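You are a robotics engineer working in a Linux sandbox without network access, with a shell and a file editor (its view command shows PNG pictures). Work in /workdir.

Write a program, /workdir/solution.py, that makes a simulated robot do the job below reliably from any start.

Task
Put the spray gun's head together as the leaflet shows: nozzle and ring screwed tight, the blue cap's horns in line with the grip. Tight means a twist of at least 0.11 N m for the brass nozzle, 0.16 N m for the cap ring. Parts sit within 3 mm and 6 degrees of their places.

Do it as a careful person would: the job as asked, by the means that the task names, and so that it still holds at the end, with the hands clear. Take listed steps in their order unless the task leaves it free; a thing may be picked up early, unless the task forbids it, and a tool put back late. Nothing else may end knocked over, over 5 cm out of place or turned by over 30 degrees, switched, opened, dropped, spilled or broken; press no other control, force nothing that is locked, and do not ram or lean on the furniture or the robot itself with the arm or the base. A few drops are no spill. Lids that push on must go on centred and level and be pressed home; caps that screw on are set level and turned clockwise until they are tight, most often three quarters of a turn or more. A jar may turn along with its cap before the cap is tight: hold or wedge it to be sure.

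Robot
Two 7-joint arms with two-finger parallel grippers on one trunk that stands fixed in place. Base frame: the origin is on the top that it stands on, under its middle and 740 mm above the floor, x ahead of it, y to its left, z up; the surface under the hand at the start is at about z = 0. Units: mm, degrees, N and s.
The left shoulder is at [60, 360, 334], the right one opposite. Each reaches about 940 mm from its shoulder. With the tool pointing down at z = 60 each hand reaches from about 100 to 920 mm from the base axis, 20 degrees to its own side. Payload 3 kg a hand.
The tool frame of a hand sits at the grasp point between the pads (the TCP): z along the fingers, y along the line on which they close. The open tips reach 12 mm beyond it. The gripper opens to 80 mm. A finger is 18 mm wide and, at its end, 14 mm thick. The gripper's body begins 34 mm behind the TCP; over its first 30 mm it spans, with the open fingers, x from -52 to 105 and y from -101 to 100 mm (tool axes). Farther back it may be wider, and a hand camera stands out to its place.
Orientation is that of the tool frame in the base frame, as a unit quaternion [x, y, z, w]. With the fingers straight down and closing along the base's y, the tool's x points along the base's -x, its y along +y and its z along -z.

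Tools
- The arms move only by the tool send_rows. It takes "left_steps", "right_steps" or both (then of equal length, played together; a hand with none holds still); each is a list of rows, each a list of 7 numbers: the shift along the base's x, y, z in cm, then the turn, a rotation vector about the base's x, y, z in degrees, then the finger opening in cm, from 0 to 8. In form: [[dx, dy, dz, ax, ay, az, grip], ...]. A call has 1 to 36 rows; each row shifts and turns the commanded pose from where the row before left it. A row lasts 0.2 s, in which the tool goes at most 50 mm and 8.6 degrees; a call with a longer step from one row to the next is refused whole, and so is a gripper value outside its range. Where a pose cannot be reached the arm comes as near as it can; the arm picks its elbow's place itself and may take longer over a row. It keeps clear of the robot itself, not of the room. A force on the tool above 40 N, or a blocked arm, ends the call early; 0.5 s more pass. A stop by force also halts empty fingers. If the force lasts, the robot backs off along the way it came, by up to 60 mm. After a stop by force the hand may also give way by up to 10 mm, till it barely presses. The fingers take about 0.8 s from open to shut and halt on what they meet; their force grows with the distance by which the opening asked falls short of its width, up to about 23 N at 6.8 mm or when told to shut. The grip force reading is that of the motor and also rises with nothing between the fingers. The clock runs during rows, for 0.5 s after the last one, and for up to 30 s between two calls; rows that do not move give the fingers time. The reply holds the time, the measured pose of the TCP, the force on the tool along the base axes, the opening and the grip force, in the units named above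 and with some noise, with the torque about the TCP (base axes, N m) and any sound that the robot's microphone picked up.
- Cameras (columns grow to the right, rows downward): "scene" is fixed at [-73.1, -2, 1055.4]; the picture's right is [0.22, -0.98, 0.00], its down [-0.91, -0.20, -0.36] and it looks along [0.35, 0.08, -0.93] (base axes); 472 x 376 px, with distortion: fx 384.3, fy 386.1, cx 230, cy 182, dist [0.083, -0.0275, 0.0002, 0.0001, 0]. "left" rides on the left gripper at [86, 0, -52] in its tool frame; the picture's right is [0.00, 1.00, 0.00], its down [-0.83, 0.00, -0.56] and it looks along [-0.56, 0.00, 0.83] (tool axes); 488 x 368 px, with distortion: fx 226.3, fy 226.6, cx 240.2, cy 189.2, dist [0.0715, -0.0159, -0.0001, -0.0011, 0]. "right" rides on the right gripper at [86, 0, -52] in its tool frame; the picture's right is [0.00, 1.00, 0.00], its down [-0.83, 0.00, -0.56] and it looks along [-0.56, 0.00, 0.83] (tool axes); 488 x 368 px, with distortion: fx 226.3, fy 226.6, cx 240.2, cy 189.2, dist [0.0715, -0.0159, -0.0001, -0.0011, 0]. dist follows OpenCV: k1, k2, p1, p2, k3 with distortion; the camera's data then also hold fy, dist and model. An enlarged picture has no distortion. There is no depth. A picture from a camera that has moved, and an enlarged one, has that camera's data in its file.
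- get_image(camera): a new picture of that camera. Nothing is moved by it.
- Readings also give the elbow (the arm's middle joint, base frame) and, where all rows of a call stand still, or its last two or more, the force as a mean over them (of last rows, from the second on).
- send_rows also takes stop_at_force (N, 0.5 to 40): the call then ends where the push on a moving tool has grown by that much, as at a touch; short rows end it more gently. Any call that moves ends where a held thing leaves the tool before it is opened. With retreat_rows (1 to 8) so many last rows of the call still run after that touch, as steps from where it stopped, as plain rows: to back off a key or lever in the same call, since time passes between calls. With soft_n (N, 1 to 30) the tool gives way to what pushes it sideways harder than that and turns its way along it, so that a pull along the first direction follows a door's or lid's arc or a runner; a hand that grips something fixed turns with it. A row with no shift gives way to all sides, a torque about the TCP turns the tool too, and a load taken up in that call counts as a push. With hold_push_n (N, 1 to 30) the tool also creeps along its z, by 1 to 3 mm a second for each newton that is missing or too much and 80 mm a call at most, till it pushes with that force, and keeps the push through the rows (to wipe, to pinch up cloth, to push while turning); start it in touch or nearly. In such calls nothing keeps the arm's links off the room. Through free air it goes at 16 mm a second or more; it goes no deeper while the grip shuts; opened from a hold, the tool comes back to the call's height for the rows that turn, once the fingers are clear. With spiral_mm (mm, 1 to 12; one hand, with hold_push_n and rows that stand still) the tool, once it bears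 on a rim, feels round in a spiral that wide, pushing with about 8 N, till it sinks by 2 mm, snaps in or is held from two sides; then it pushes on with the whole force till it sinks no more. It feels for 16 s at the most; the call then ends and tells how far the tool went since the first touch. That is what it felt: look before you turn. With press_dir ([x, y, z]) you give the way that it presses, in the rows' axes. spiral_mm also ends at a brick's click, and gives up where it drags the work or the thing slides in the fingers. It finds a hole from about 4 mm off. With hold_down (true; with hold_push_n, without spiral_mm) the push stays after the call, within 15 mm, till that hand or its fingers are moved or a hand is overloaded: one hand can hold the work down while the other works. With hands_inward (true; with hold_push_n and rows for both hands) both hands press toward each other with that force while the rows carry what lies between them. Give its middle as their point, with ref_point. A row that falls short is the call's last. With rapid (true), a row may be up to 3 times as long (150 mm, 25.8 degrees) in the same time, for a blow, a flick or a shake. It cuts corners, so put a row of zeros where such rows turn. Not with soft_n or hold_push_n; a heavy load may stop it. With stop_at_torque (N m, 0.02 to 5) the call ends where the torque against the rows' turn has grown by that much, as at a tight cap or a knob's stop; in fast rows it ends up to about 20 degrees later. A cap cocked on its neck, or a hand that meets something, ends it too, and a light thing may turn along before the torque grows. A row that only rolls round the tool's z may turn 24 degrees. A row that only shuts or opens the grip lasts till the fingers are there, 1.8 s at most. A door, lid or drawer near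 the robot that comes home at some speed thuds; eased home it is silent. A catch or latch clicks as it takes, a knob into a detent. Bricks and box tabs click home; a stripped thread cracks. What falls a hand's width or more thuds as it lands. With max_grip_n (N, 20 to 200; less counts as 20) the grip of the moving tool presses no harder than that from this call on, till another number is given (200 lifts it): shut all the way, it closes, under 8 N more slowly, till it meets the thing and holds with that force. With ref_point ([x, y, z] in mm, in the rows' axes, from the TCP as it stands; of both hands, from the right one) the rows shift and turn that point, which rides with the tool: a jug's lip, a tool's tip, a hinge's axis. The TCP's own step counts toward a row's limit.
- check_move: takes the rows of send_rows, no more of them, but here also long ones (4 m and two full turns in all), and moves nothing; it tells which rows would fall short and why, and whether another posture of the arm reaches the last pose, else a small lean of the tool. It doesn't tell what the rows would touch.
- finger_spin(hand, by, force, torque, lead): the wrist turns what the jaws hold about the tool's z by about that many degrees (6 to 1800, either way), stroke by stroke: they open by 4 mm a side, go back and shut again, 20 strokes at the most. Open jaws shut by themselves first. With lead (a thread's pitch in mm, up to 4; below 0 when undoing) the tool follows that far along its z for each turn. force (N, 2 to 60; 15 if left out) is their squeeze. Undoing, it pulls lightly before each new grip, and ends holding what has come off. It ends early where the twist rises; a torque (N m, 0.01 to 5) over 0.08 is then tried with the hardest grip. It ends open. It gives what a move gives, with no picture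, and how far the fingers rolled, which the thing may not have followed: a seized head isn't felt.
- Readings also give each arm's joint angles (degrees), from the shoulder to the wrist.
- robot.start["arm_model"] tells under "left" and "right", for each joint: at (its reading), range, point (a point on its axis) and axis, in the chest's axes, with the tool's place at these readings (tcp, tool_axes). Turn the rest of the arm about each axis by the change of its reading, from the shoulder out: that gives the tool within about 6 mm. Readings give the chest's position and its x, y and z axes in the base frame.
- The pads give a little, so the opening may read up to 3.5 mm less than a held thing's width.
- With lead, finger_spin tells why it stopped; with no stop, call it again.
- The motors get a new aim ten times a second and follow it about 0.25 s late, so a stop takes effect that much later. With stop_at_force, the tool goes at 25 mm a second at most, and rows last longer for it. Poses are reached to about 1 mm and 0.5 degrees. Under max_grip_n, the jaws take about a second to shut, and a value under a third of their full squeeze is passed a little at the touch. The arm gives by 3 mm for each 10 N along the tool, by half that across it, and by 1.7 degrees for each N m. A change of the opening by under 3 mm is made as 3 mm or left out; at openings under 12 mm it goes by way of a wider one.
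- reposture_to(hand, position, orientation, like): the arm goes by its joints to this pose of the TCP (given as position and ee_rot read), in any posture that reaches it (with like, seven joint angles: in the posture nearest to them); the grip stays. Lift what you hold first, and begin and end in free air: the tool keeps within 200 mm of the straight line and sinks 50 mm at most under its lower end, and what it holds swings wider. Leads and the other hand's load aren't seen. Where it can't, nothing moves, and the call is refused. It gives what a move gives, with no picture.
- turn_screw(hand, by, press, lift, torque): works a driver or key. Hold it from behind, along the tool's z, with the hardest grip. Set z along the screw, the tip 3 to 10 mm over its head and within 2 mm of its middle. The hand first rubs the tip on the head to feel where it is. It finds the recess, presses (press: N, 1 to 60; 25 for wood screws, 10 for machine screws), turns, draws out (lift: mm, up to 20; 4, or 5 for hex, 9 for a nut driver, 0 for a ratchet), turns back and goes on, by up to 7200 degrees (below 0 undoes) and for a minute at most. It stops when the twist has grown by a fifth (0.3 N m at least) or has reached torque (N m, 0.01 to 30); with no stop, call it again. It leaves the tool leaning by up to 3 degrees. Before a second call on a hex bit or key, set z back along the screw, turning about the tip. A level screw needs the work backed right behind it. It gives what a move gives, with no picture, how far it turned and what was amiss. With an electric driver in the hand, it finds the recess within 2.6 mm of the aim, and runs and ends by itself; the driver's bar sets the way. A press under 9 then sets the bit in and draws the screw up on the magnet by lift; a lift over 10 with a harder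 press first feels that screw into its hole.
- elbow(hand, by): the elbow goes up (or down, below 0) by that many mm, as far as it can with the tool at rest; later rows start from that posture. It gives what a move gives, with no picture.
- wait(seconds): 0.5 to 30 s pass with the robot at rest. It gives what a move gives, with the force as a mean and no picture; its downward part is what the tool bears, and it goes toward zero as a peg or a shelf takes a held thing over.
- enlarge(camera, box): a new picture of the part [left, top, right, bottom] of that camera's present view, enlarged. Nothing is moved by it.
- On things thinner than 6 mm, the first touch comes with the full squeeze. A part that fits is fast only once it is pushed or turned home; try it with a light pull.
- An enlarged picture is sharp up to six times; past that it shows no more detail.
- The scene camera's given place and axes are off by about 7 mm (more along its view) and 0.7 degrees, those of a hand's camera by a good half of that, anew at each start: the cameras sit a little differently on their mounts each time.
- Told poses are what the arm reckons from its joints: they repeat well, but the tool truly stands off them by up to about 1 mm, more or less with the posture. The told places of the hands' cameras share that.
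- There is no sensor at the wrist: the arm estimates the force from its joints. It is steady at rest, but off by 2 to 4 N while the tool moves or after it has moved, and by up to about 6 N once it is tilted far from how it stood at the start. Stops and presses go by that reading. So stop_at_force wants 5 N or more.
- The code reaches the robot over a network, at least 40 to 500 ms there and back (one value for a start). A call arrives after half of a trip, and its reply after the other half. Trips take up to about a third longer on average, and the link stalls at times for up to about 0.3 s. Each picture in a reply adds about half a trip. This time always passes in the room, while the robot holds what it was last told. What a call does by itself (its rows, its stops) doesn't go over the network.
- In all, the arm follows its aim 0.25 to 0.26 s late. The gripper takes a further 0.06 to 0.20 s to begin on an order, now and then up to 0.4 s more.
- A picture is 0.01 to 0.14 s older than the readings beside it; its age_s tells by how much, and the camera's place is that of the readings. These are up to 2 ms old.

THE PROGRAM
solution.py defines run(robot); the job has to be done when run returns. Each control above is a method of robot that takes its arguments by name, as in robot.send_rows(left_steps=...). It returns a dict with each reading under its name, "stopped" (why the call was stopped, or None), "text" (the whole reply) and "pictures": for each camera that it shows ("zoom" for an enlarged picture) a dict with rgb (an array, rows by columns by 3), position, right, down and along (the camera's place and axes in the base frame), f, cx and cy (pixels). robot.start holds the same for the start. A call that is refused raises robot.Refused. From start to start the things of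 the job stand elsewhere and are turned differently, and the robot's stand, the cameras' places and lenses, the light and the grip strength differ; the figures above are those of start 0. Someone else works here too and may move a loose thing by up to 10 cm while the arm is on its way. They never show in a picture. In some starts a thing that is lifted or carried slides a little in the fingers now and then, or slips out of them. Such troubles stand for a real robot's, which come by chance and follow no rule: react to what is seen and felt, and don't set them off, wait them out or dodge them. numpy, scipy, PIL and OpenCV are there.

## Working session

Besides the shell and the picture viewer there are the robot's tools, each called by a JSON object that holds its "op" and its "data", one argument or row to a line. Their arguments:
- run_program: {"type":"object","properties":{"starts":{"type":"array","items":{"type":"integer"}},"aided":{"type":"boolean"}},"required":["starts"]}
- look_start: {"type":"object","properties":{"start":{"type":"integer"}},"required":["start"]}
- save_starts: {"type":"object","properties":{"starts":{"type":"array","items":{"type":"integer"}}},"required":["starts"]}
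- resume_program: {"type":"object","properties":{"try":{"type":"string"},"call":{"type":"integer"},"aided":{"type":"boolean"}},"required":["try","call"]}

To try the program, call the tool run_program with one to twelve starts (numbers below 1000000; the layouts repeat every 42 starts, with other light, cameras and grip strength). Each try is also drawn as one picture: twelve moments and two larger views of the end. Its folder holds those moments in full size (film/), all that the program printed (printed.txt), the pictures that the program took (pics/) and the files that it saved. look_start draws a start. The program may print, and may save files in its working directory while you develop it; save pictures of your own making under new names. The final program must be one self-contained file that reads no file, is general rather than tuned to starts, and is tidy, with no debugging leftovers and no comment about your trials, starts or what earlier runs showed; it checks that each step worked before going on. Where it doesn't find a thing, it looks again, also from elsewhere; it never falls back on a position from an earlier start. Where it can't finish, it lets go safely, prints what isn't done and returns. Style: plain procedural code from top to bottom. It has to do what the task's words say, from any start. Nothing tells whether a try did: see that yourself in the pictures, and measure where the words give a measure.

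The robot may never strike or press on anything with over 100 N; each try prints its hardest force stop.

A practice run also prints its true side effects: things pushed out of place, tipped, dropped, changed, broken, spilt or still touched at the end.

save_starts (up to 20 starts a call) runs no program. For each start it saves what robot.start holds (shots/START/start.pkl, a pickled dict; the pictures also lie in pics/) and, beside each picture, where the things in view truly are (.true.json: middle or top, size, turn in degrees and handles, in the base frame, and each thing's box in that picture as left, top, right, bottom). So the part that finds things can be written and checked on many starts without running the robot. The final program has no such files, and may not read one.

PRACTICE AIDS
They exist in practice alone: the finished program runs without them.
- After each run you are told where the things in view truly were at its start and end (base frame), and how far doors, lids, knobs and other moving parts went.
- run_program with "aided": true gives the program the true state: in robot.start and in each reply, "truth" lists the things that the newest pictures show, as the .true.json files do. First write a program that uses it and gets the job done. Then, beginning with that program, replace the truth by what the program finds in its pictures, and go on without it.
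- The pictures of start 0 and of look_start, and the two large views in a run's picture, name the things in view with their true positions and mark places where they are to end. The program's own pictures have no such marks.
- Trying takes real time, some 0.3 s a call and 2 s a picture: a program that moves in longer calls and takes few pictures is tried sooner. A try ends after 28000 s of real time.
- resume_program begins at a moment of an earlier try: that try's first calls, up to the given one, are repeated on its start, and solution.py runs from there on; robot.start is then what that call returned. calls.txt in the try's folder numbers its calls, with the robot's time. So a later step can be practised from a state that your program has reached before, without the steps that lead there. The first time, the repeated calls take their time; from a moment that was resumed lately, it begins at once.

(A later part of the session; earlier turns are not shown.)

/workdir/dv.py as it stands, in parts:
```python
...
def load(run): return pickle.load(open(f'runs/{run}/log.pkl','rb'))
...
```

View /workdir/v.png

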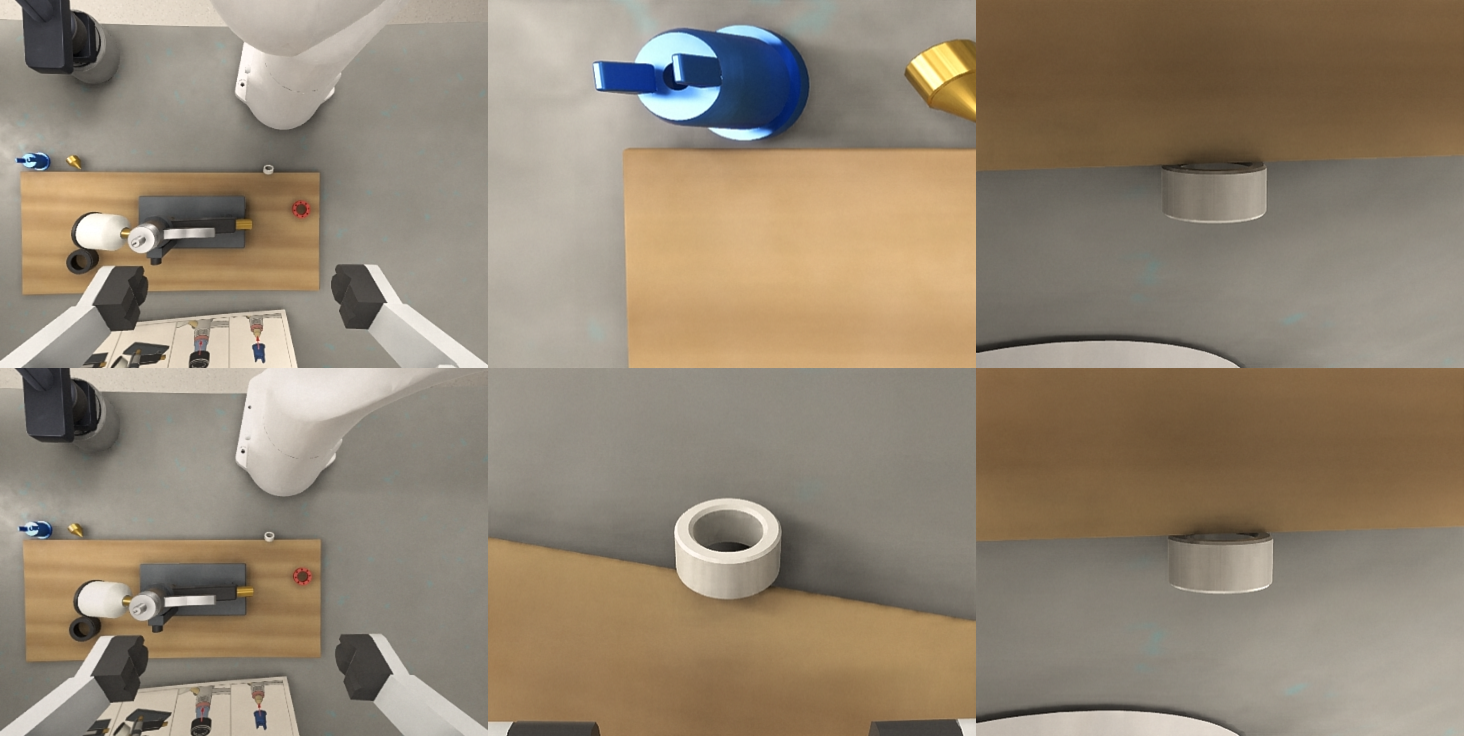

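```bash
cd /workdir; grep -n "" runs/035_start58/dbg.txt | sed -n '60,175p' | cut -c1-200
```

```text
60:   recognise cap [ 258.5 -133.3   27. ] 0 [ 80.  74. 100.]
61:   recognise ring [301.5 -65.   20.5] 1 [56. 98. 72.]
62:  [58] 90.1 repost r  p[284.8, 165.5, 181.6] F[-1.7, 0.6, -0.8] T[0.05, -0.16, 0.34] w32.9/0.0 q[62, 17, 10, 121, -35, 48, 72] dq1  
63:  [59] 91.6 repost r  p[200.2, 171.0, 70.9] F[0.5, 0.7, -3.5] T[0.13, -0.14, 0.22] w32.9/0.0 q[64, 26, 12, 127, -61, 30, 85] dq1  
64:   recognise nozzle [219.3 173.   17.9] 89 [69. 88. 99.]
65:   board [-0.  0.] [0.9]
66:GRIP nozzle right False turning_grips [219.  174.6  24.4] [ 0.4  0.1 -0.9] [-0.6  0.7 -0.2] [-7.9 -0.  10.5] 4.1
67:  [61] 96.2 send_r r  p[199.1, 169.7, 70.0] F[-0.6, 0.8, -3.6] T[0.05, -0.16, 0.09] w32.9/0.1 q[65, 26, 11, 128, -64, 29, 88]  
68:  [62] 98.9 send_r r {'stop_at_force': 12} p[219.1, 174.5, 24.4] F[-1.1, -0.4, -0.7] T[0.16, -0.18, 0.16] w32.9/0.0 q[66, 34, 8, 123, -70, 26, 92]  
69:  [63] 100.0 send_r r  p[219.5, 174.4, 24.2] F[0.2, -0.3, -0.9] T[0.16, 0.0, 0.11] w18.1/43.2 q[66, 34, 8, 123, -70, 27, 93]  
70:  [64] 101.7 send_r r  p[199.4, 170.1, 85.3] F[0.4, 1.0, -1.8] T[0.17, -0.08, -0.12] w18.1/43.1 q[65, 24, 12, 128, -62, 30, 87]  
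71:   held nozzle [-7.8  0.  10.1] | [-8.   0.1 10.1] ax[53.4  0. ] y170 0.70 | [-9.6  0.6 14.3] ax[44.8 -0.4] y169 0.81
72:SNAP 65 101.7
73:  [66] 106.9 repost r  p[201.0, 169.7, 179.9] F[-1.8, -0.7, -1.1] T[0.23, -0.2, 0.06] w18.1/42.1 q[61, 11, 18, 132, -47, 36, 72] dq0  
74:  [67] 109.5 repost r  p[541.5, -43.0, 265.5] F[0.8, -1.1, -1.9] T[0.26, -0.09, 0.01] w18.1/43.1 q[30, 9, 12, 120, -46, 56, 74] dq1  
75:  [68] 111.6 repost r  p[452.3, -112.6, 134.7] F[1.4, 1.2, -0.2] T[0.07, 0.08, 0.09] w0.0/33.4 q[23, 16, 10, 128, -4, 60, 49] dq1 stopped (right hand): the held thing left the tool; the commanded p
76:  [69] 112.8 wait r {'seconds': 0.5} p[452.4, -112.4, 134.8] F[1.4, 1.2, -0.2] T[0.07, 0.08, 0.09] w0.0/34.0 q[23, 16, 10, 128, -4, 60, 49]  
77:The nozzle: it has slipped out of the fingers. Beginning again.
78:  [70] 114.8 send_r r  p[452.9, -113.5, 135.2] F[0.6, 1.5, -0.8] T[-0.03, 0.03, 0.11] w32.9/0.0 q[23, 16, 10, 128, -4, 60, 49]  
79:SNAP 70 114.8
80:  [71] 116.8 repost r  p[446.9, -52.0, 362.6] F[-1.1, 1.8, 0.5] T[-0.07, -0.15, -0.1] w32.9/0.0 q[28, 7, 4, 104, 16, 97, 30] dq2  
81:   recognise baffle [376.  400.7   4.6] 0 [ 82.  78. 100.]
82:   recognise cap [ 258.6 -132.    27. ] 0 [ 74.  87. 100.]
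83:   recognise ring [301.9 -64.2  19.9] 1 [70. 99. 92.]
84:  [76] 123.1 repost r  p[356.4, 93.9, 452.9] F[-2.1, -0.4, -1.4] T[-0.02, -0.21, 0.08] w32.9/0.1 q[46, 10, 2, 88, 23, 104, 49] dq1  
85:   recognise baffle [375.8 402.2   3.2] 0 [ 84.  73. 100.]
86:   recognise cap [ 258.4 -132.9   27.8] 0 [ 79.  87. 100.]
87:   recognise ring [301.6 -64.8  20.8] 0 [61. 99. 95.]
88:  [81] 129.9 repost l  p[189.9, 717.5, 418.8] F[-1.5, 0.1, 1.5] T[0.02, -0.22, -0.11] w79.9/0.1 q[-68, -33, -2, 138, -1, 75, -39] dq2  
89:  [82] 131.6 repost l  p[299.3, 560.4, 458.0] F[0.7, 1.6, 1.1] T[-0.18, 0.05, -0.1] w79.9/0.1 q[-40, -45, 0, 140, 0, 85, -40] dq0  
90:  [83] 133.3 repost r  p[266.1, 327.3, 331.9] F[-0.5, 1.3, -0.6] T[0.02, -0.25, 0.08] w32.9/0.1 q[66, 29, 1, 81, 34, 70, 84] dq2  
91:   recognise baffle [374.8 404.    4. ] 0 [ 81.  68. 100.]
92:   recognise cap [ 254.7 -120.7   23. ] 101 [ 27.  70. 100.]
93:   recognise ring [251.4 387.3  22.8] 86 [56. 43. 62.]
94:  [88] 140.3 repost r  p[334.0, 79.6, 363.4] F[-0.4, 0.0, -1.0] T[0.15, 0.13, -0.09] w32.9/0.1 q[53, 0, -4, 113, 25, 80, 57] dq3  
95:  [89] 142.2 repost r  p[271.1, -157.3, 332.3] F[-0.3, 2.1, 0.2] T[-0.12, -0.05, 0.22] w32.9/0.0 q[34, -28, -2, 146, 16, 90, 29] dq1  
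96:   recognise cap [ 258.6 -132.3   27.1] 0 [ 79.  91. 100.]
97:   recognise ring [301.7 -64.7  19.8] 1 [ 78. 100.  91.]
98:  [93] 148.4 repost r  p[366.5, -352.3, 389.7] F[0.1, 1.4, -0.1] T[-0.11, 0.09, -0.11] w32.9/0.0 q[-3, -37, -1, 143, 8, 88, -5] dq0  
99:  [94] 150.4 repost r  p[299.1, -560.8, 458.0] F[-0.3, 0.6, -2.3] T[0.15, 0.01, 0.09] w32.9/0.0 q[-41, -45, 0, 140, 0, 85, -40] dq1  
100:  [95] 153.3 repost l  p[484.6, 316.9, 365.8] F[2.9, -3.1, 1.5] T[0.48, 0.43, -0.2] w79.9/0.1 q[1, -2, 3, 113, 3, 100, 4] dq2  
101:   recognise baffle [374.7 407.3   4.9] 1 [73. 64. 99.]
102:   recognise ring [379.9 398.   20. ] 29 [24. 33. 74.]
103:   recognise ring [550.8 381.3  22.8] 86 [53. 45. 61.]
104:  [100] 158.0 repost l  p[502.4, -124.4, 376.5] F[2.3, 0.7, 2.5] T[0.21, 0.32, 0.04] w79.9/0.0 q[42, 30, 2, 68, 13, 96, 43] dq1  
105:   recognise cap [ 259.9 -129.6   27.5] 0 [ 77.  86. 100.]
106:   recognise ring [302.7 -61.6  20.7] 1 [65. 99. 92.]
107:  [104] 165.0 repost l  p[388.3, -27.1, 371.3] F[1.8, -1.1, 2.3] T[0.26, 0.17, -0.12] w79.9/0.0 q[41, 3, 2, 107, 16, 89, 39] dq3  
108:  [105] 167.0 repost l  p[247.5, 96.5, 304.8] F[2.3, -2.8, -0.7] T[0.49, 0.37, -0.24] w79.9/0.0 q[42, -23, 0, 146, 21, 83, 35] dq2  
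109:   recognise baffle [375.5 409.3   4.5] 1 [ 89.  76. 100.]
110:   recognise cap [ 260.  -128.2   27. ] 0 [ 80.  85. 100.]
111:   recognise ring [302.6 -60.4  20. ] 0 [62. 99. 90.]
112:  [110] 174.0 repost l  p[475.4, 96.7, 365.3] F[1.0, -0.8, 0.4] T[0.21, 0.24, -0.17] w79.9/0.0 q[29, 7, -3, 103, 14, 99, 24] dq5  
113:   recognise baffle [374.3 409.    3.9] 1 [ 84.  75. 100.]
114:   recognise cap [ 260.3 -128.9   26. ] 0 [ 78.  87. 100.]
115:   recognise ring [303.2 -60.5  19.9] 0 [65. 98. 84.]
116:  [115] 181.3 repost l  p[515.2, 372.7, 380.7] F[0.8, -0.8, 0.8] T[0.33, 0.22, -0.08] w79.9/0.2 q[14, 1, -15, 108, 0, 100, -2] dq13  
117:  [116] 183.4 repost l  p[403.3, 616.0, 405.1] F[1.8, -4.4, 1.3] T[0.53, 0.29, -0.24] w79.9/0.0 q[-27, -6, -2, 113, -15, 101, -28] dq1  
118:   recognise baffle [375.8 407.9   4.6] 2 [ 80.  69. 100.]
119:   recognise ring [333.2 189.   41.4] 88 [32.  2. 73.]
120:   recognise ring [343.2 237.8  41. ] 92 [ 16.  11. 100.]
121:   recognise ring [244.9 387.9  21.3] 33 [16. 27. 60.]
122:  [122] 189.4 repost l  p[299.3, 560.9, 457.9] F[-0.1, -0.7, 0.6] T[0.2, -0.04, -0.01] w79.9/0.0 q[-41, -45, 0, 140, 0, 85, -40] dq1  
123:  [123] 191.4 repost r  p[408.4, -426.8, 412.4] F[-1.2, 0.0, 0.4] T[0.05, -0.21, 0.0] w32.9/0.1 q[-9, -15, 1, 121, -4, 106, -8] dq0  
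124:   recognise nozzle [549.7 -46.   12.9] 2 [76. 83. 99.]
125:   recognise cap [ 259.4 -132.7   26.5] 0 [ 82.  86. 100.]
126:   recognise ring [302.5 -65.1  19.3] 1 [84. 99. 98.]
127:The nozzle: no hand gets at it. Beginning again.
128:SNAP 127 191.4
129:  [128] 209.2 repost r  p[514.5, -6.0, 362.5] F[0.1, 1.2, -0.3] T[0.05, -0.27, 0.15] w32.9/0.0 q[29, 22, 3, 83, 16, 102, 32] dq1  
130:   recognise baffle [376.3 401.3   4.5] 1 [ 80.  79. 100.]
131:   recognise cap [ 258.5 -131.7   27.1] 1 [ 79.  86. 100.]
132:   recognise ring [302.1 -63.6  20.7] 0 [77. 99. 93.]
133:  [133] 216.5 repost r  p[357.6, 92.8, 451.8] F[-1.7, -1.5, -0.3] T[0.06, -0.21, 0.06] w32.9/0.0 q[45, 10, 2, 88, 23, 104, 48] dq1  
134:   recognise baffle [375.7 401.6   3.7] 0 [ 84.  74. 100.]
135:   recognise cap [ 258.5 -132.5   28.9] 0 [ 78.  87. 100.]
136:   recognise ring [301.6 -64.9  20.8] 0 [59. 99. 93.]
137:  [138] 223.4 repost r  p[267.0, 327.3, 332.3] F[1.6, 1.8, -0.5] T[0.0, -0.07, 0.11] w32.9/0.3 q[65, 29, 1, 81, 34, 70, 84] dq2  
138:   recognise baffle [374.3 403.6   4.7] 0 [ 80.  68. 100.]
139:   recognise cap [ 257.  -119.3   24.7] 91 [21. 80. 98.]
140:   recognise ring [256.  387.   22.7] 86 [57. 43. 63.]
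141:  [143] 231.3 repost r  p[333.5, 80.7, 363.5] F[-2.7, -0.2, -1.5] T[0.08, -0.31, -0.08] w32.9/0.1 q[53, 0, -4, 113, 25, 80, 57] dq3  
142:  [144] 233.1 repost r  p[271.2, -156.4, 332.5] F[1.1, 0.0, -1.0] T[0.1, 0.08, 0.0] w32.9/0.0 q[34, -28, -2, 146, 16, 90, 29] dq1  
143:   recognise cap [ 258.8 -132.3   27.1] 0 [ 80.  91. 100.]
144:   recognise ring [301.9 -64.6  19.6] 1 [ 79. 100.  90.]
145:  [148] 239.4 repost r  p[366.7, -350.9, 390.1] F[-1.0, 2.3, -2.6] T[-0.03, 0.0, 0.0] w32.9/0.1 q[-3, -37, -1, 143, 8, 88, -5] dq0  
146:  [149] 241.5 repost r  p[298.9, -560.4, 457.9] F[-1.3, -1.0, -0.7] T[0.08, -0.01, -0.05] w32.9/0.0 q[-41, -45, 0, 140, 0, 85, -40] dq1  
147:  [150] 243.6 repost l  p[485.8, 315.4, 365.2] F[-0.1, 0.3, 1.0] T[0.22, 0.14, -0.05] w79.9/0.1 q[2, -1, 3, 113, 3, 100, 4] dq1  
148:   recognise baffle [374.9 407.3   4.9] 1 [73. 64. 99.]
149:   recognise ring [380.  397.7  20.1] 28 [22. 33. 74.]
150:   recognise ring [552.  381.4  22.9] 86 [53. 44. 61.]
151:  [155] 248.6 repost l  p[503.7, -124.6, 376.9] F[0.5, 0.1, 2.0] T[0.14, 0.03, -0.07] w79.9/0.0 q[41, 30, 3, 68, 12, 96, 44] dq2  
152:   recognise cap [ 259.9 -129.3   26.9] 0 [ 78.  86. 100.]
153:   recognise ring [302.8 -61.5  20.4] 1 [63. 99. 93.]
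154:  [159] 255.7 repost l  p[388.8, -27.4, 371.8] F[2.0, -1.3, 1.6] T[0.33, 0.27, -0.03] w79.9/0.1 q[40, 3, 4, 107, 16, 89, 40] dq3  
155:  [160] 257.6 repost l  p[247.6, 95.7, 305.2] F[3.0, -4.0, 1.2] T[0.48, 0.28, -0.21] w79.9/0.0 q[43, -24, 0, 146, 21, 82, 35] dq2  
156:   recognise baffle [375.3 409.1   4.2] 1 [ 89.  75. 100.]
157:   recognise cap [ 259.8 -128.6   27. ] 0 [ 79.  84. 100.]
158:   recognise ring [302.6 -60.9  19.8] 0 [64. 99. 89.]
159:  [165] 265.6 repost l  p[475.8, 96.5, 365.1] F[0.9, -3.0, 3.0] T[0.43, 0.13, -0.15] w79.9/0.1 q[29, 7, -3, 103, 14, 99, 25] dq5  
160:   recognise baffle [374.4 408.8   4.2] 1 [ 83.  75. 100.]
161:   recognise cap [ 260.6 -128.6   26.9] 0 [ 79.  88. 100.]
162:   recognise ring [303.2 -60.7  19.9] 0 [64. 99. 85.]
163:  [170] 273.7 repost l  p[516.0, 371.6, 380.8] F[1.1, -1.0, 1.9] T[0.24, 0.24, -0.13] w79.9/0.0 q[14, 1, -15, 108, 0, 100, -2] dq13  
164:  [171] 275.7 repost l  p[403.3, 614.6, 405.1] F[1.4, -1.5, 1.7] T[0.35, 0.16, -0.08] w79.9/0.0 q[-26, -6, -2, 113, -15, 101, -28] dq2  
165:   recognise baffle [375.6 407.8   5. ] 2 [ 80.  68. 100.]
166:   recognise ring [340.9 177.   39.5] 31 [14.  0. 94.]
167:   recognise ring [257.7 391.3  22.8] 89 [ 9. 28. 60.]
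168:   recognise ring [342.9 237.5  41.2] 91 [18. 12. 98.]
169:  [177] 282.6 repost l  p[300.0, 561.4, 457.4] F[1.2, -0.6, 0.3] T[0.21, 0.08, -0.04] w79.9/0.0 q[-41, -45, 0, 140, 0, 85, -40] dq1  
170:  [178] 284.5 repost r  p[408.4, -425.9, 412.1] F[-0.5, 0.4, -1.0] T[-0.01, 0.06, 0.01] w32.9/0.0 q[-9, -15, 1, 121, -4, 106, -8] dq0  
171:   recognise nozzle [549.9 -45.6  12.3] 2 [75. 85. 99.]
172:   recognise cap [ 259.3 -132.4   26.1] 0 [ 81.  86. 100.]
173:   recognise ring [302.3 -65.1  19.2] 1 [82. 99. 98.]
174:The nozzle: no hand gets at it. Beginning again.
175:SNAP 182 284.5
```

```bash
cd /workdir; cat > t29.py <<'EOF'
import glob,re,pickle,sys,numpy as np
key={'seal':'seal','nozzle':'nozzle','baffle':'baffle','cap':'air cap','ring':'ring'}
rows=[]
for d in sorted(glob.glob('runs/03[3-9]_*')+glob.glob('runs/04*_*')):
    try: L=[l for l in open(d+'/dbg.txt') if l.startswith('   recognise')]; log=pickle.load(open(d+'/log.pkl','rb'))['log']
    except Exception as e: continue
    pics=[l for l in log if l['by'] in('spot_parts','look_closely')]
    if len(pics)!=len(L): print(d,len(pics),len(L)); continue
    for l,p in zip(L,pics):
        name=l.split()[1]; nums=[float(x) for x in re.findall(r'-?\d+\.?\d*',l)]
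        pos=np.array(nums[:3]); tilt=nums[3]; s,f,h=nums[4:7]
        tr=[t for t in p['truth'] or [] if name in t['name'] and not(name=='cap' and 'ring' in t['name'])]
        dist=min([np.linalg.norm(pos[:2]-np.array(t['centre'])[:2]) for t in tr]+[999])
        rows.append((d[5:],p['n'],p['by'],name,dist,tilt,s,f,h))
pickle.dump(rows,open('rec.pkl','wb'))
print(len(rows), {t['name'] for t in log[-1]['truth']})
for name in key:
    T=np.array([r[6:] for r in rows if r[3]==name and r[4]<8]); print(name,len(T),'true min',T.min(0),'p2',np.percentile(T,2,axis=0),'p10',np.percentile(T,10,axis=0))
    for r in rows:
        if r[3]==name and ((r[4]>=8 and r[6]>35) or (r[4]<8 and (r[6]<50 or r[7]<35 or r[8]<70))): print('   ',r[0],r[1],r[2],round(r[4]),r[5:])
EOF
python3 t29.py
```

```text
981 {'spray gun', 'spray gun work board', 'air baffle', 'brass nozzle', 'air cap', 'nozzle seal', 'spray gun leaflet', 'cap ring'}
seal 98 true min [55. 16. 21.] p2 [57.   17.94 52.04] p10 [58.  32.5 93. ]
    034_start20 28 look_closely 2 (1.0, 84.0, 42.0, 62.0)
    034_start32 39 look_closely 1 (1.0, 90.0, 29.0, 21.0)
    035_start36 25 look_closely 1 (0.0, 88.0, 34.0, 37.0)
    035_start36 29 spot_parts 499 (84.0, 38.0, 0.0, 18.0)
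    035_start44 23 look_closely 1 (0.0, 84.0, 52.0, 53.0)
    035_start58 23 look_closely 4 (0.0, 89.0, 41.0, 63.0)
    035_start63 40 look_closely 1 (44.0, 74.0, 18.0, 99.0)
    035_start63 103 look_closely 2 (44.0, 75.0, 19.0, 100.0)
    035_start63 127 look_closely 2 (44.0, 76.0, 21.0, 98.0)
    035_start63 151 look_closely 1 (44.0, 77.0, 17.0, 99.0)
    035_start63 175 look_closely 2 (44.0, 78.0, 16.0, 100.0)
    035_start63 221 look_closely 2 (44.0, 75.0, 18.0, 98.0)
    035_start63 245 look_closely 2 (44.0, 75.0, 18.0, 93.0)
    035_start63 269 look_closely 4 (39.0, 74.0, 23.0, 100.0)
    035_start63 276 spot_parts 446 (87.0, 36.0, 1.0, 2.0)
    035_start63 293 look_closely 2 (44.0, 76.0, 22.0, 99.0)
nozzle 202 true min [58. 69. 85.] p2 [60. 71. 96.] p10 [66.  76.1 98. ]
    034_start20 56 look_closely 44 (119.0, 43.0, 0.0, 0.0)
baffle 184 true min [64. 63. 97.] p2 [67. 64. 98.] p10 [69.3 67.  99. ]
cap 186 true min [27. 64. 97.] p2 [62.4 64.7 99.7] p10 [ 72.  72. 100.]
    034_start32 47 spot_parts 15 (36.0, 44.0, 91.0, 100.0)
    035_start58 196 spot_parts 5 (90.0, 27.0, 81.0, 97.0)
    035_start58 306 spot_parts 4 (84.0, 43.0, 82.0, 100.0)
ring 194 true min [56. 25. 64.] p2 [57.86 58.58 65.  ] p10 [61.  85.3 75.3]
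    034_start25 84 spot_parts 2 (2.0, 82.0, 27.0, 100.0)
    034_start25 213 spot_parts 3 (6.0, 69.0, 99.0, 64.0)
    034_start25 216 spot_parts 2 (5.0, 70.0, 99.0, 65.0)
    034_start25 219 spot_parts 2 (5.0, 69.0, 99.0, 65.0)
    034_start25 222 spot_parts 2 (2.0, 69.0, 99.0, 65.0)
    034_start25 225 spot_parts 2 (4.0, 70.0, 99.0, 65.0)
    034_start25 228 spot_parts 2 (6.0, 69.0, 99.0, 65.0)
    034_start25 231 spot_parts 2 (2.0, 69.0, 99.0, 65.0)
    034_start25 234 spot_parts 2 (6.0, 70.0, 99.0, 65.0)
    034_start25 237 spot_parts 2 (5.0, 69.0, 99.0, 65.0)
    034_start25 240 spot_parts 2 (6.0, 69.0, 99.0, 65.0)
    034_start25 259 spot_parts 2 (6.0, 71.0, 99.0, 64.0)
    034_start25 262 spot_parts 2 (4.0, 72.0, 99.0, 65.0)
    034_start25 265 spot_parts 2 (5.0, 71.0, 99.0, 64.0)
    034_start25 268 spot_parts 2 (5.0, 72.0, 99.0, 65.0)
    034_start25 271 spot_parts 3 (6.0, 72.0, 99.0, 65.0)
    035_start25 206 look_closely 2 (5.0, 69.0, 25.0, 97.0)
    035_start58 87 spot_parts 452 (86.0, 56.0, 43.0, 62.0)
    035_start58 99 spot_parts 508 (86.0, 53.0, 45.0, 61.0)
    035_start58 142 spot_parts 451 (86.0, 57.0, 43.0, 63.0)
    035_start58 154 spot_parts 509 (86.0, 53.0, 44.0, 61.0)
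    035_start58 197 spot_parts 451 (86.0, 56.0, 43.0, 63.0)
    035_start58 209 spot_parts 509 (85.0, 53.0, 46.0, 62.0)
    035_start58 252 spot_parts 452 (86.0, 57.0, 42.0, 63.0)
    035_start58 264 spot_parts 509 (85.0, 51.0, 47.0, 62.0)
    035_start58 307 spot_parts 451 (86.0, 57.0, 45.0, 64.0)
    035_start58 319 spot_parts 454 (82.0, 57.0, 20.0, 57.0)
    035_start58 320 spot_parts 510 (85.0, 59.0, 47.0, 61.0)
    035_start58 363 spot_parts 451 (86.0, 56.0, 44.0, 64.0)
    035_start58 375 spot_parts 509 (85.0, 58.0, 45.0, 63.0)
    035_start58 418 spot_parts 450 (86.0, 56.0, 41.0, 63.0)
    035_start58 430 spot_parts 509 (85.0, 59.0, 45.0, 61.0)
    035_start58 473 spot_parts 452 (86.0, 57.0, 42.0, 62.0)
    035_start58 486 spot_parts 511 (86.0, 52.0, 47.0, 62.0)
    035_start58 529 spot_parts 451 (86.0, 56.0, 44.0, 64.0)
    035_start58 542 spot_parts 453 (98.0, 57.0, 24.0, 62.0)
```

```bash
cd /workdir; for r in 027 028 029 030 031 032 033 034 035; do ls -d runs/${r}_* | wc -l | tr '\n' ' '; grep -l "slipped out\|left the fingers" runs/${r}_*/dbg.txt runs/${r}_*/printed.txt 2>/dev/null | tr '\n' ' '; echo; done; grep -h -B3 "held thing left" runs/03[0-5]_*/dbg.txt | cut -c1-150 | head -120
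```

```text
4 
8 runs/028_start2/dbg.txt 
12 runs/029_start35/dbg.txt runs/029_start41/dbg.txt 
12 runs/030_start11/dbg.txt 
1 
1 
1 
12 runs/034_start27/dbg.txt runs/034_start28/dbg.txt 
12 runs/035_start36/dbg.txt runs/035_start37/dbg.txt runs/035_start58/dbg.txt runs/035_start68/dbg.txt 
  [76] 134.0 send_r l  p[346.4, -344.1, 66.1] F[-1.0, 0.3, 1.0] T[-0.04, -0.25, 0.06] w33.4/0.1 q[48, 58, 24, 77, -6, 42, -68]  
  [77] 136.8 send_r l {'stop_at_force': 12} p[336.7, -355.7, 19.2] F[-1.1, -0.5, 1.9] T[-0.09, -0.32, 0.02] w33.4/0.0 q[50, 65, 23, 71, -7, 41, -68]  
  [78] 138.2 send_r l  p[336.4, -355.6, 18.8] F[-1.2, -0.4, 1.8] T[-0.1, -0.3, 0.01] w18.7/22.1 q[50, 65, 23, 71, -7, 41, -68]  
  [79] 139.9 send_r l  p[345.9, -345.3, 80.1] F[-0.5, 0.3, 0.7] T[0.01, -0.21, 0.0] w0.0/16.2 q[47, 57, 25, 76, -6, 44, -67] stopped in row 4 (left ha
--
   held baffle [-7.1 -0.  10.4] | [-7.3  0.   9.9] ax[35.  -1.1] y150 0.83 | [-7.3  0.  10. ] ax[33.9 -0.2] y150 0.78
SNAP 172 425.5
  [173] 432.4 repost r  p[309.1, 179.5, 180.2] F[0.2, 0.8, 0.4] T[-0.15, 0.0, 0.01] w32.4/21.9 q[40, 28, 30, 105, -19, 64, -85] dq2  
  [174] 434.6 repost r  p[320.3, 170.0, 126.5] F[0.5, 0.4, -0.9] T[-0.14, 0.04, 0.18] w0.0/16.0 q[53, 32, 14, 104, -15, 62, -38] dq40 stopped (right h
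--
  [224] 551.1 send_r l  p[307.8, -224.2, 73.0] F[-1.2, 1.5, 1.8] T[-0.29, -0.28, 0.04] w41.3/0.2 q[62, 43, 4, 93, 9, 59, -151]  
  [225] 554.0 send_r l {'stop_at_force': 12} p[294.4, -216.4, 25.0] F[-1.0, 1.2, 0.1] T[-0.18, -0.32, 0.15] w41.3/0.1 q[61, 46, 5, 95, 9, 54, -151]  
  [226] 555.4 send_r l  p[294.7, -216.9, 26.2] F[-0.7, 1.1, 3.5] T[-0.23, -0.32, -0.09] w26.2/21.8 q[61, 46, 5, 95, 9, 54, -151]  
  [227] 556.8 send_r l  p[306.7, -223.5, 83.3] F[0.0, 0.2, 0.2] T[-0.06, -0.2, -0.09] w0.0/12.3 q[61, 41, 4, 94, 9, 60, -151] stopped in row 4 (left h
--
  [64] 137.7 send_r r  p[132.0, 126.0, 64.8] F[0.2, -1.2, 1.0] T[0.23, 0.1, 0.02] w33.2/0.0 q[51, 25, 28, 133, -15, 32, -140]  
  [65] 140.5 send_r r {'stop_at_force': 12} p[127.2, 120.9, 15.8] F[-0.2, 0.5, 1.2] T[0.03, 0.07, 0.08] w33.2/0.1 q[55, 32, 23, 133, -20, 26, -135]  
  [66] 141.8 send_r r  p[127.2, 120.9, 15.7] F[0.0, 0.5, 1.2] T[0.05, 0.08, 0.09] w18.7/31.2 q[55, 32, 23, 133, -20, 26, -135]  
  [67] 143.3 send_r r  p[130.9, 125.6, 80.7] F[0.0, -0.5, -0.4] T[0.18, 0.15, 0.14] w0.0/23.0 q[49, 23, 30, 134, -14, 33, -140] stopped in row 5 (righ
--
  [69] 145.1 repost r  p[299.5, 102.3, 241.1] F[-0.5, 1.6, -1.5] T[-0.08, -0.02, 0.2] w18.5/34.3 q[49, 23, 16, 100, -6, 93, -192] dq3  
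  [70] 147.1 repost r  p[168.4, -59.1, 323.7] F[-1.5, 1.0, -1.6] T[0.08, 0.16, 0.58] w18.5/34.1 q[57, -15, -4, 139, 26, 98, -193] dq1  
  [71] 150.2 repost r  p[181.7, 2.1, 207.3] F[-0.1, 1.1, -0.7] T[0.21, -0.23, 0.64] w18.5/34.5 q[63, 9, 3, 126, 9, 89, -99] dq5  
  [72] 152.9 repost r  p[165.8, 46.2, 103.6] F[0.2, -0.3, -1.4] T[0.12, -0.11, 0.09] w0.0/25.5 q[75, 22, 3, 124, -7, 71, -23] dq19 stopped (right hand
--
  [116] 256.0 send_r r  p[139.0, 131.5, 77.3] F[2.6, -0.2, 1.1] T[-0.09, 0.37, -0.18] w18.5/34.0 q[72, 19, 6, 138, -66, 18, 108]  
   held nozzle [-7.3  0.   9.5] | [-7.7 -0.1 10. ] ax[53.5  0.1] y178 0.69 | [-9.3  0.  14. ] ax[46.9 -0.1] y178 0.80
SNAP 117 256.0
  [118] 261.5 repost r  p[151.1, 133.9, 87.5] F[2.1, -0.5, 1.4] T[-0.01, 0.45, -0.35] w0.0/25.6 q[70, 18, 7, 138, -60, 20, 103] dq46 stopped (right ha
--
   held nozzle [-6.8  0.   8.9] | [-7.2 -0.1  8.9] ax[55.3  0. ] y180 0.75 | [-9.3 -0.  15.4] ax[43.8  0.2] y180 0.75
SNAP 134 293.6
  [135] 298.5 repost r  p[190.2, 103.0, 105.1] F[0.6, -1.0, -0.8] T[0.16, 0.03, -0.26] w18.7/34.0 q[71, 20, 9, 128, -29, 54, 42] dq1  
  [136] 300.8 repost r  p[153.1, 57.3, 65.1] F[-0.1, -1.8, -1.1] T[0.32, -0.33, 0.18] w0.0/25.9 q[78, 34, 3, 114, -8, 80, -4] dq2 stopped (right hand)
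--
  [152] 339.8 send_r r  p[126.5, 88.6, 79.3] F[0.2, 1.4, -0.9] T[-0.13, 0.03, -0.09] w18.7/34.4 q[76, 18, 4, 137, 7, 39, -163]  
   held nozzle [-4.9 -0.   4.5] | [-5.5 -0.1  4.3] ax[55.7 -0. ] y179 0.74 | [-6.8  0.   4.3] ax[53.8  0. ] y179 0.76
SNAP 153 339.8
  [154] 355.1 repost r  p[131.1, 84.3, 86.1] F[-0.2, -0.6, -1.4] T[0.2, 0.04, 0.07] w0.0/26.4 q[82, 15, -2, 140, 11, 35, -137] dq78 stopped (right han
--
  [240] 590.6 send_r r  p[350.7, 323.9, 71.3] F[0.6, 0.7, -0.1] T[-0.02, 0.2, -0.05] w46.5/0.0 q[57, 55, 14, 74, -14, 52, -47]  
  [241] 593.3 send_r r {'stop_at_force': 12} p[350.2, 324.0, 22.0] F[1.8, 0.6, 1.0] T[0.15, 0.16, 0.08] w46.5/0.0 q[58, 60, 13, 72, -15, 49, -46]  
  [242] 594.6 send_r r  p[350.6, 323.2, 22.3] F[1.4, 0.6, 1.7] T[0.33, 0.15, 0.01] w31.5/34.1 q[58, 60, 12, 72, -14, 49, -46]  
  [243] 596.4 send_r r  p[350.9, 323.7, 87.1] F[0.1, 0.2, -0.7] T[0.12, 0.16, -0.14] w0.0/19.7 q[57, 53, 14, 75, -14, 53, -46] stopped in row 5 (right
--
  [124] 205.1 send_r l  p[248.1, -179.0, 72.2] F[1.2, -1.8, -1.0] T[-0.03, 0.16, -0.09] w33.9/0.0 q[72, 28, -1, 122, 1, 29, -95]  
  [125] 207.6 send_r l {'stop_at_force': 12} p[247.6, -178.6, 22.3] F[-1.3, -1.3, 0.4] T[0.12, -0.2, 0.06] w33.9/0.0 q[71, 35, 0, 121, 0, 24, -94]  
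  [126] 208.8 send_r l  p[247.5, -178.7, 22.1] F[-1.0, -1.3, 0.1] T[0.11, -0.18, 0.05] w18.3/26.1 q[71, 35, 0, 121, 0, 24, -94]  
  [127] 210.1 send_r l  p[248.2, -178.2, 87.2] F[0.6, 0.4, -0.3] T[0.05, 0.01, -0.18] w0.0/20.0 q[72, 26, -1, 123, 1, 31, -95] stopped in row 5 (left 
--
  [158] 274.9 send_r l  p[296.2, -216.3, 76.6] F[1.0, -0.9, 0.8] T[0.16, 0.05, -0.01] w33.0/0.0 q[75, 33, -6, 114, -21, 30, 27]  
  [159] 277.4 send_r l {'stop_at_force': 12} p[308.5, -216.3, 28.5] F[0.5, -0.4, 0.0] T[0.12, 0.01, 0.07] w33.0/0.1 q[74, 40, -6, 111, -21, 25, 28]  
  [160] 278.6 send_r l  p[308.5, -216.2, 28.5] F[0.5, -0.8, -0.6] T[0.16, 0.03, 0.04] w18.3/26.0 q[74, 40, -6, 111, -21, 25, 28]  
  [161] 280.2 send_r l  p[296.7, -215.6, 92.3] F[-0.4, 0.2, -0.8] T[-0.02, -0.25, -0.16] w0.0/20.6 q[74, 31, -5, 114, -20, 31, 27] stopped in row 5 (l
--
  [142] 318.4 send_r l  p[183.0, 18.1, 67.8] F[-0.3, -1.2, 1.6] T[0.19, 0.02, 0.22] w41.6/0.1 q[32, 10, 34, 157, -74, 24, -27]  
  [143] 321.0 send_r l {'stop_at_force': 12} p[199.8, 18.4, 20.1] F[0.3, -1.4, 2.4] T[0.17, 0.16, 0.01] w41.6/0.1 q[31, 23, 31, 151, -90, 28, -17]  
  [144] 322.1 send_r l  p[199.7, 18.3, 20.3] F[0.5, -1.2, 2.8] T[0.23, 0.07, 0.03] w25.4/34.3 q[31, 23, 31, 151, -90, 28, -17]  
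  [145] 323.6 send_r l  p[184.1, 19.0, 82.5] F[-1.0, -1.0, 0.1] T[0.12, -0.24, 0.24] w0.0/23.7 q[28, 6, 39, 158, -67, 23, -34] stopped in row 5 (left 
--
  [46] 67.7 send_r r  p[219.0, 175.0, 73.3] F[-1.0, -0.6, -0.6] T[0.11, -0.29, -0.07] w37.7/0.1 q[76, 27, -2, 124, 2, 30, 92]  
  [47] 70.4 send_r r {'stop_at_force': 12} p[219.1, 174.3, 23.6] F[1.2, -0.6, -0.6] T[0.2, 0.05, 0.2] w37.7/0.0 q[75, 34, -2, 123, 3, 25, 91]  
  [48] 71.5 send_r r  p[219.1, 174.2, 23.6] F[1.1, -0.4, -0.5] T[0.19, 0.03, 0.2] w23.3/43.3 q[75, 34, -2, 123, 3, 25, 91]  
  [49] 73.1 send_r r  p[218.7, 175.1, 89.0] F[0.9, -0.5, -1.5] T[0.03, 0.16, 0.03] w0.0/33.2 q[75, 25, -2, 125, 2, 32, 92] stopped in row 5 (right han
--
SNAP 65 101.7
  [66] 106.9 repost r  p[201.0, 169.7, 179.9] F[-1.8, -0.7, -1.1] T[0.23, -0.2, 0.06] w18.1/42.1 q[61, 11, 18, 132, -47, 36, 72] dq0  
  [67] 109.5 repost r  p[541.5, -43.0, 265.5] F[0.8, -1.1, -1.9] T[0.26, -0.09, 0.01] w18.1/43.1 q[30, 9, 12, 120, -46, 56, 74] dq1  
  [68] 111.6 repost r  p[452.3, -112.6, 134.7] F[1.4, 1.2, -0.2] T[0.07, 0.08, 0.09] w0.0/33.4 q[23, 16, 10, 128, -4, 60, 49] dq1 stopped (right hand)
--
  [142] 287.4 send_r r  p[371.5, -79.8, 25.7] F[0.1, -1.0, -0.2] T[0.06, 0.09, 0.11] w25.4/42.1 q[74, 24, -24, 147, 43, 14, -20]  
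  [143] 288.9 send_r r  p[371.9, -79.8, 91.2] F[1.7, 1.7, 0.7] T[-0.26, 0.37, -0.25] w25.4/41.8 q[87, 12, -41, 152, 22, 21, -4]  
   held cap [ 0.  -0.  16.6] | [ 0.2 -0.2 17. ] ax[0.3 0.7] y96 0.72 | [ 0.2 -0.2 17. ] ax[0.2 0.8] y96 0.72
  [145] 291.1 repost r  p[444.4, -40.9, 172.5] F[1.8, 1.3, 1.5] T[-0.14, 0.35, 0.01] w0.0/28.6 q[72, 6, -32, 141, 0, 28, 9] dq11 stopped (right hand):
```

```bash
cd /workdir; python3 - <<'EOF'
import pickle,numpy as np
rows=pickle.load(open('rec.pkl','rb'))
T=[r for r in rows if r[4]<8]; F=[r for r in rows if r[4]>=8]
for wts in ((3,1,1),(2,1,1),(4,1,1),(3,1,.5),(4,1.5,1)):
    t=sorted((round(np.dot(wts,r[6:])),r[3],r[6:]) for r in T if r[6]>42)[:5]; f=sorted(((round(np.dot(wts,r[6:])),r[3],r[6:]) for r in F if r[6]>42),reverse=True)[:3]
    print(wts,t,'\n   F',f)
EOF
python3 sm.py 034; python3 sm.py 035
```

```text
(3, 1, 1) [(311, 'cap', (43.0, 82.0, 100.0)), (316, 'seal', (55.0, 55.0, 96.0)), (320, 'seal', (90.0, 29.0, 21.0)), (322, 'seal', (57.0, 52.0, 99.0)), (323, 'seal', (57.0, 53.0, 99.0))] 
   F [(323, 'cap', (44.0, 91.0, 100.0)), (285, 'ring', (59.0, 47.0, 61.0)), (283, 'ring', (59.0, 45.0, 61.0))]
(2, 1, 1) [(230, 'seal', (90.0, 29.0, 21.0)), (247, 'seal', (88.0, 34.0, 37.0)), (260, 'ring', (69.0, 25.0, 97.0)), (261, 'seal', (55.0, 55.0, 96.0)), (261, 'seal', (75.0, 18.0, 93.0))] 
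   F [(279, 'cap', (44.0, 91.0, 100.0)), (226, 'ring', (59.0, 47.0, 61.0)), (224, 'ring', (59.0, 45.0, 61.0))]
(4, 1, 1) [(354, 'cap', (43.0, 82.0, 100.0)), (371, 'seal', (55.0, 55.0, 96.0)), (379, 'seal', (57.0, 52.0, 99.0)), (380, 'seal', (57.0, 53.0, 99.0)), (380, 'seal', (57.0, 53.0, 99.0))] 
   F [(367, 'cap', (44.0, 91.0, 100.0)), (344, 'ring', (59.0, 47.0, 61.0)), (342, 'ring', (59.0, 45.0, 61.0))]
(3, 1, 0.5) [(261, 'cap', (43.0, 82.0, 100.0)), (268, 'seal', (55.0, 55.0, 96.0)), (272, 'seal', (57.0, 52.0, 99.0)), (274, 'seal', (57.0, 53.0, 99.0)), (274, 'seal', (57.0, 53.0, 99.0))] 
   F [(273, 'cap', (44.0, 91.0, 100.0)), (254, 'ring', (59.0, 47.0, 61.0)), (252, 'ring', (59.0, 45.0, 61.0))]
(4, 1.5, 1) [(395, 'cap', (43.0, 82.0, 100.0)), (398, 'seal', (55.0, 55.0, 96.0)), (405, 'seal', (57.0, 52.0, 99.0)), (406, 'seal', (57.0, 53.0, 99.0)), (406, 'seal', (57.0, 53.0, 99.0))] 
   F [(412, 'cap', (44.0, 91.0, 100.0)), (368, 'ring', (59.0, 47.0, 61.0)), (364, 'ring', (59.0, 45.0, 61.0))]
9: seaR @ nozL* (54 refused right [-53 -30 0 130 0 80 -40] own [267 259] 2590 partner [ 26 -14] -140) (55 refused right [-52 -31 0 127 0 84 -40] own [283 267] 2670 partner [ 26 -15] -150) nozL s1072t s90 s90 s90 (110 NOROUTE) (111 NOROUTE) bafL @ capL @ h1.6 (160 NOROUTE) (161 NOROUTE) rinR s1090 s2t s2t h-2.2 OK
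20: seaR @ <55 The nozzle: it is not where it was seen> nozL* nozL* nozL s1083t s2t bafR capL h0.2 rinL s1046t s16t h-0.3 OK
21: <23 The seal: it is not where it was seen> <37 The seal: no hand gets at it> <44 The seal: no hand gets at it> <51 The seal: no hand gets at it> <58 The seal: no hand gets at it> <65 The seal: no hand gets at it> <72 The seal: no hand gets at it> <79 The seal: no hand gets at it> <86 The seal: no hand gets at it> <93 The seal: no hand gets at it> <100 The seal: no hand gets at it> <107 The seal: no hand gets at it> <114 The seal: no hand gets at it> <121 The seal: no hand gets at it> <128 The seal: no hand gets at it> <135 The seal: no hand gets at it> <135 Stopping: the seal could not be put on. Not done: seal, nozzle, baffle, cap, ring.>
22: seaR @ nozR* nozR @ s1042t s22t bafR* bafR @ capR @ h2.0 h-0.4 rinL s1062t s1t h-2.0 OK
23: seaR @ nozR* nozR* nozR @ s1060t s67t bafR* bafR @ @ capL h-1.4 rinL @ s1030 s64t s2t h-0.6 OK
25: seaR @ nozL* <76 The nozzle: it is not where it was seen> nozL s1130 s2t s90 s90 s90 (136 NOROUTE) (139 NOROUTE) bafL* bafL @ capL @ h1.4 <202 The ring: no hand gets at it> <211 The ring: no hand gets at it> <214 The ring: no hand gets at it> <217 The ring: no hand gets at it> <220 The ring: no hand gets at it> <223 The ring: no hand gets at it> <226 The ring: no hand gets at it> <229 The ring: no hand gets at it> <232 The ring: no hand gets at it> <235 The ring: no hand gets at it> (243 NOROUTE) <250 The ring: no hand gets at it> <257 The ring: no hand gets at it> <260 The ring: no hand gets at it> <263 The ring: no hand gets at it> <266 The ring: no hand gets at it> <269 The ring: no hand gets at it> <269 Stopping: the ring could not be put on. Not done: ring.>
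26: seaR @ nozL* nozL s1082t s2t (98 NOROUTE) (100 NOROUTE) (101 NOROUTE) (107 refused left [ 110 -10 -114 167 -45 13 -110] own [64 16] 160 partner [481 467] 4670) (110 NOROUTE) <111 The baffle: no hand gets at it> (118 NOROUTE) (119 NOROUTE) (126 NOROUTE) (128 NOROUTE) (129 NOROUTE) bafL @ capL @ h-7.6 h-0.8 rinL s1051t s2t h-0.9 OK
27: seaR @ nozR* nozR* [67 140] stopped in row 5 (right hand): the held thing left the tool; the commanded pose is now the measured one [] <68 The nozzle: it has slipped out of the fingers> nozR* nozR* nozL* nozL @ s960 s139t s2t bafR @ capR @ h0.3 rinL @ s970 s87t s1t h-2.3 OK
28: seaR nozR* nozR* (64 NOROUTE) [72 ] dq19 stopped (right hand): the held thing left the tool; the commanded pose is now the measured one ['heard:] <73 The nozzle: it has slipped out of the fingers> nozR* nozR* <103 The nozzle: the fingers did not get round it> nozR* [118 3] dq46 stopped (right hand): the held thing left the tool; the commanded pose is now the measured one ['stopp] <119 The nozzle: it has slipped out of the fingers> nozR* [136  dq2 stopped (right hand): the held thing left the tool; the commanded pose is now the measured one ['stopped ] <137 The nozzle: it has slipped out of the fingers> nozR* [154 37] dq78 stopped (right hand): the held thing left the tool; the commanded pose is now the measured one ['stop] <155 The nozzle: it has slipped out of the fingers> nozR* nozL* nozL s1099t s2t bafR [243 6] stopped in row 5 (right hand): the held thing left the tool; the commanded pose is now the measured one ['s] <244 The baffle: it has slipped out of the fingers> bafR @ capR h0.0 rinR s980 s87t s1t h-1.2 OK
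29: seaR @ nozL* nozL* nozL @ s1093t s2t bafR @ capR @ h2.0 h-0.3 rinL @ s970 s107t s1t h-2.0 OK
32: seaR* seaR nozL* nozL s1060t s22t bafR @ capR h-1.9 h-0.6 rinR s1082t s2t h-0.1 OK
34: seaR @ (40 NOROUTE) (42 NOROUTE) nozL* nozL* nozL s1076t s22t bafR capR* capR h-0.5 rinL @ s940 s111t s1t h1.7 OK
25: seaR @ nozL* nozR @ s1093t s90 s90 s90 bafR* bafR @ capL @ h1.4 rinL* <201 The ring: the fingers did not get round it> rinL* rinL s1110 s12t s2t h-0.9 OK
36: <24 The seal: it is not where it was seen> seaR @ nozL* <76 The nozzle: the fingers did not get round it> nozL* nozL* nozL [127 ] stopped in row 5 (left hand): the held thing left the tool; the commanded pose is now the measured one ['sto] <128 The nozzle: it has slipped out of the fingers> nozL* nozL* [161 7] stopped in row 5 (left hand): the held thing left the tool; the commanded pose is now the measured one ['st] <162 The nozzle: it has slipped out of the fingers> nozL* <187 The nozzle: it is not where it was seen> nozL* nozL s980 s108t s2t bafR @ capL h-6.3 h0.1 rinL* rinL s1062t s2t h0.4 OK
37: seaR @ nozL* nozL @ s1020 s80t s2t bafL @ capL [145 4] stopped in row 5 (left hand): the held thing left the tool; the commanded pose is now the measured one ['st] <146 The cap: it has slipped out of the fingers> capL* <160 The cap: the fingers did not get round it> capL* capR* capR h4.1 h-0.5 rinR @ s1060t s2t h1.1 OK
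38: seaR @ nozR* nozR* nozR* (85 NOROUTE) nozR s1010 s64t s2t bafR* bafR @ capL h-0.2 rinL s1057t s17t h-0.9 OK
39: seaL @ nozL* nozL* nozL @ s1052t s22t bafL @ capL h1.1 rinL @ s940 s111t s1t h-1.1 OK
40: seaR @ nozR* nozR* nozL @ s960 s185t s2t bafL @ capL @ h2.1 h1.9 h-0.6 rinL s1047t s2t h-4.5 s-120 h-4.5 h2.4 h-0.2 s109t s1t h0.9 OK
44: <22 The seal: it is not where it was seen> seaR @ nozL* nozL* nozL s1061t s22t bafR* bafR capL* <173 The cap: the fingers did not get round it> capL* capL @ h-4.1 h3.2 h0.2 rinL s664 s395t s1t h-1.4 OK
46: seaR @ nozL* nozL @ s1083t s2t bafR @ capL h-0.9 rinR s1000 s64t s2t h-2.3 OK
53: seaR @ nozR* nozR s1070t s2t bafR* bafR !!116 <118 The baffle: the fingers did not get round it> bafR @ capL @ @ h-0.4 rinL* rinL @ s950 s115t s2t h-5.0 s-120 h-5.0 h2.6 h0.1 s89t s2t h-0.3 OK
58: seaR @ nozR* [49  stopped in row 5 (right hand): the held thing left the tool; the commanded pose is now the measured one ['sto] <50 The nozzle: it has slipped out of the fingers> nozR* [68 ] dq1 stopped (right hand): the held thing left the tool; the commanded pose is now the measured one ['heard: ] <69 The nozzle: it has slipped out of the fingers> <123 The nozzle: no hand gets at it> <178 The nozzle: no hand gets at it> <233 The nozzle: no hand gets at it> <288 The nozzle: no hand gets at it> <344 The nozzle: no hand gets at it> <399 The nozzle: no hand gets at it> <454 The nozzle: no hand gets at it> <510 The nozzle: no hand gets at it> <566 The nozzle: no hand gets at it> <566 Stopping: the nozzle could not be put on. Not done: nozzle, baffle, cap, ring.>
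63: <11 The seal: no hand gets at it> <39 The seal: it is not where it was seen> seaL* <59 The seal: the fingers did not get round it> seaL* <81 The seal: the fingers did not get round it> <102 The seal: it is not where it was seen> <126 The seal: it is not where it was seen> <150 The seal: it is not where it was seen> <174 The seal: it is not where it was seen> seaL* <199 The seal: the fingers did not get round it> <220 The seal: it is not where it was seen> <244 The seal: it is not where it was seen> <268 The seal: it is not where it was seen> <292 The seal: it is not where it was seen> <292 Stopping: the seal could not be put on. Not done: seal, nozzle, baffle, cap, ring.>
68: <25 The seal: it is not where it was seen> seaR @ nozL* nozL s1092t s2t bafR @ capR [145 dq11 stopped (right hand): the held thing left the tool; the commanded pose is now the measured one ['heard: t] <146 The cap: it has slipped out of the fingers> capR @ h3.2 h-2.4 h0.1 (190 NOROUTE) rinL s980 s87t s1t h0.7 OK
```

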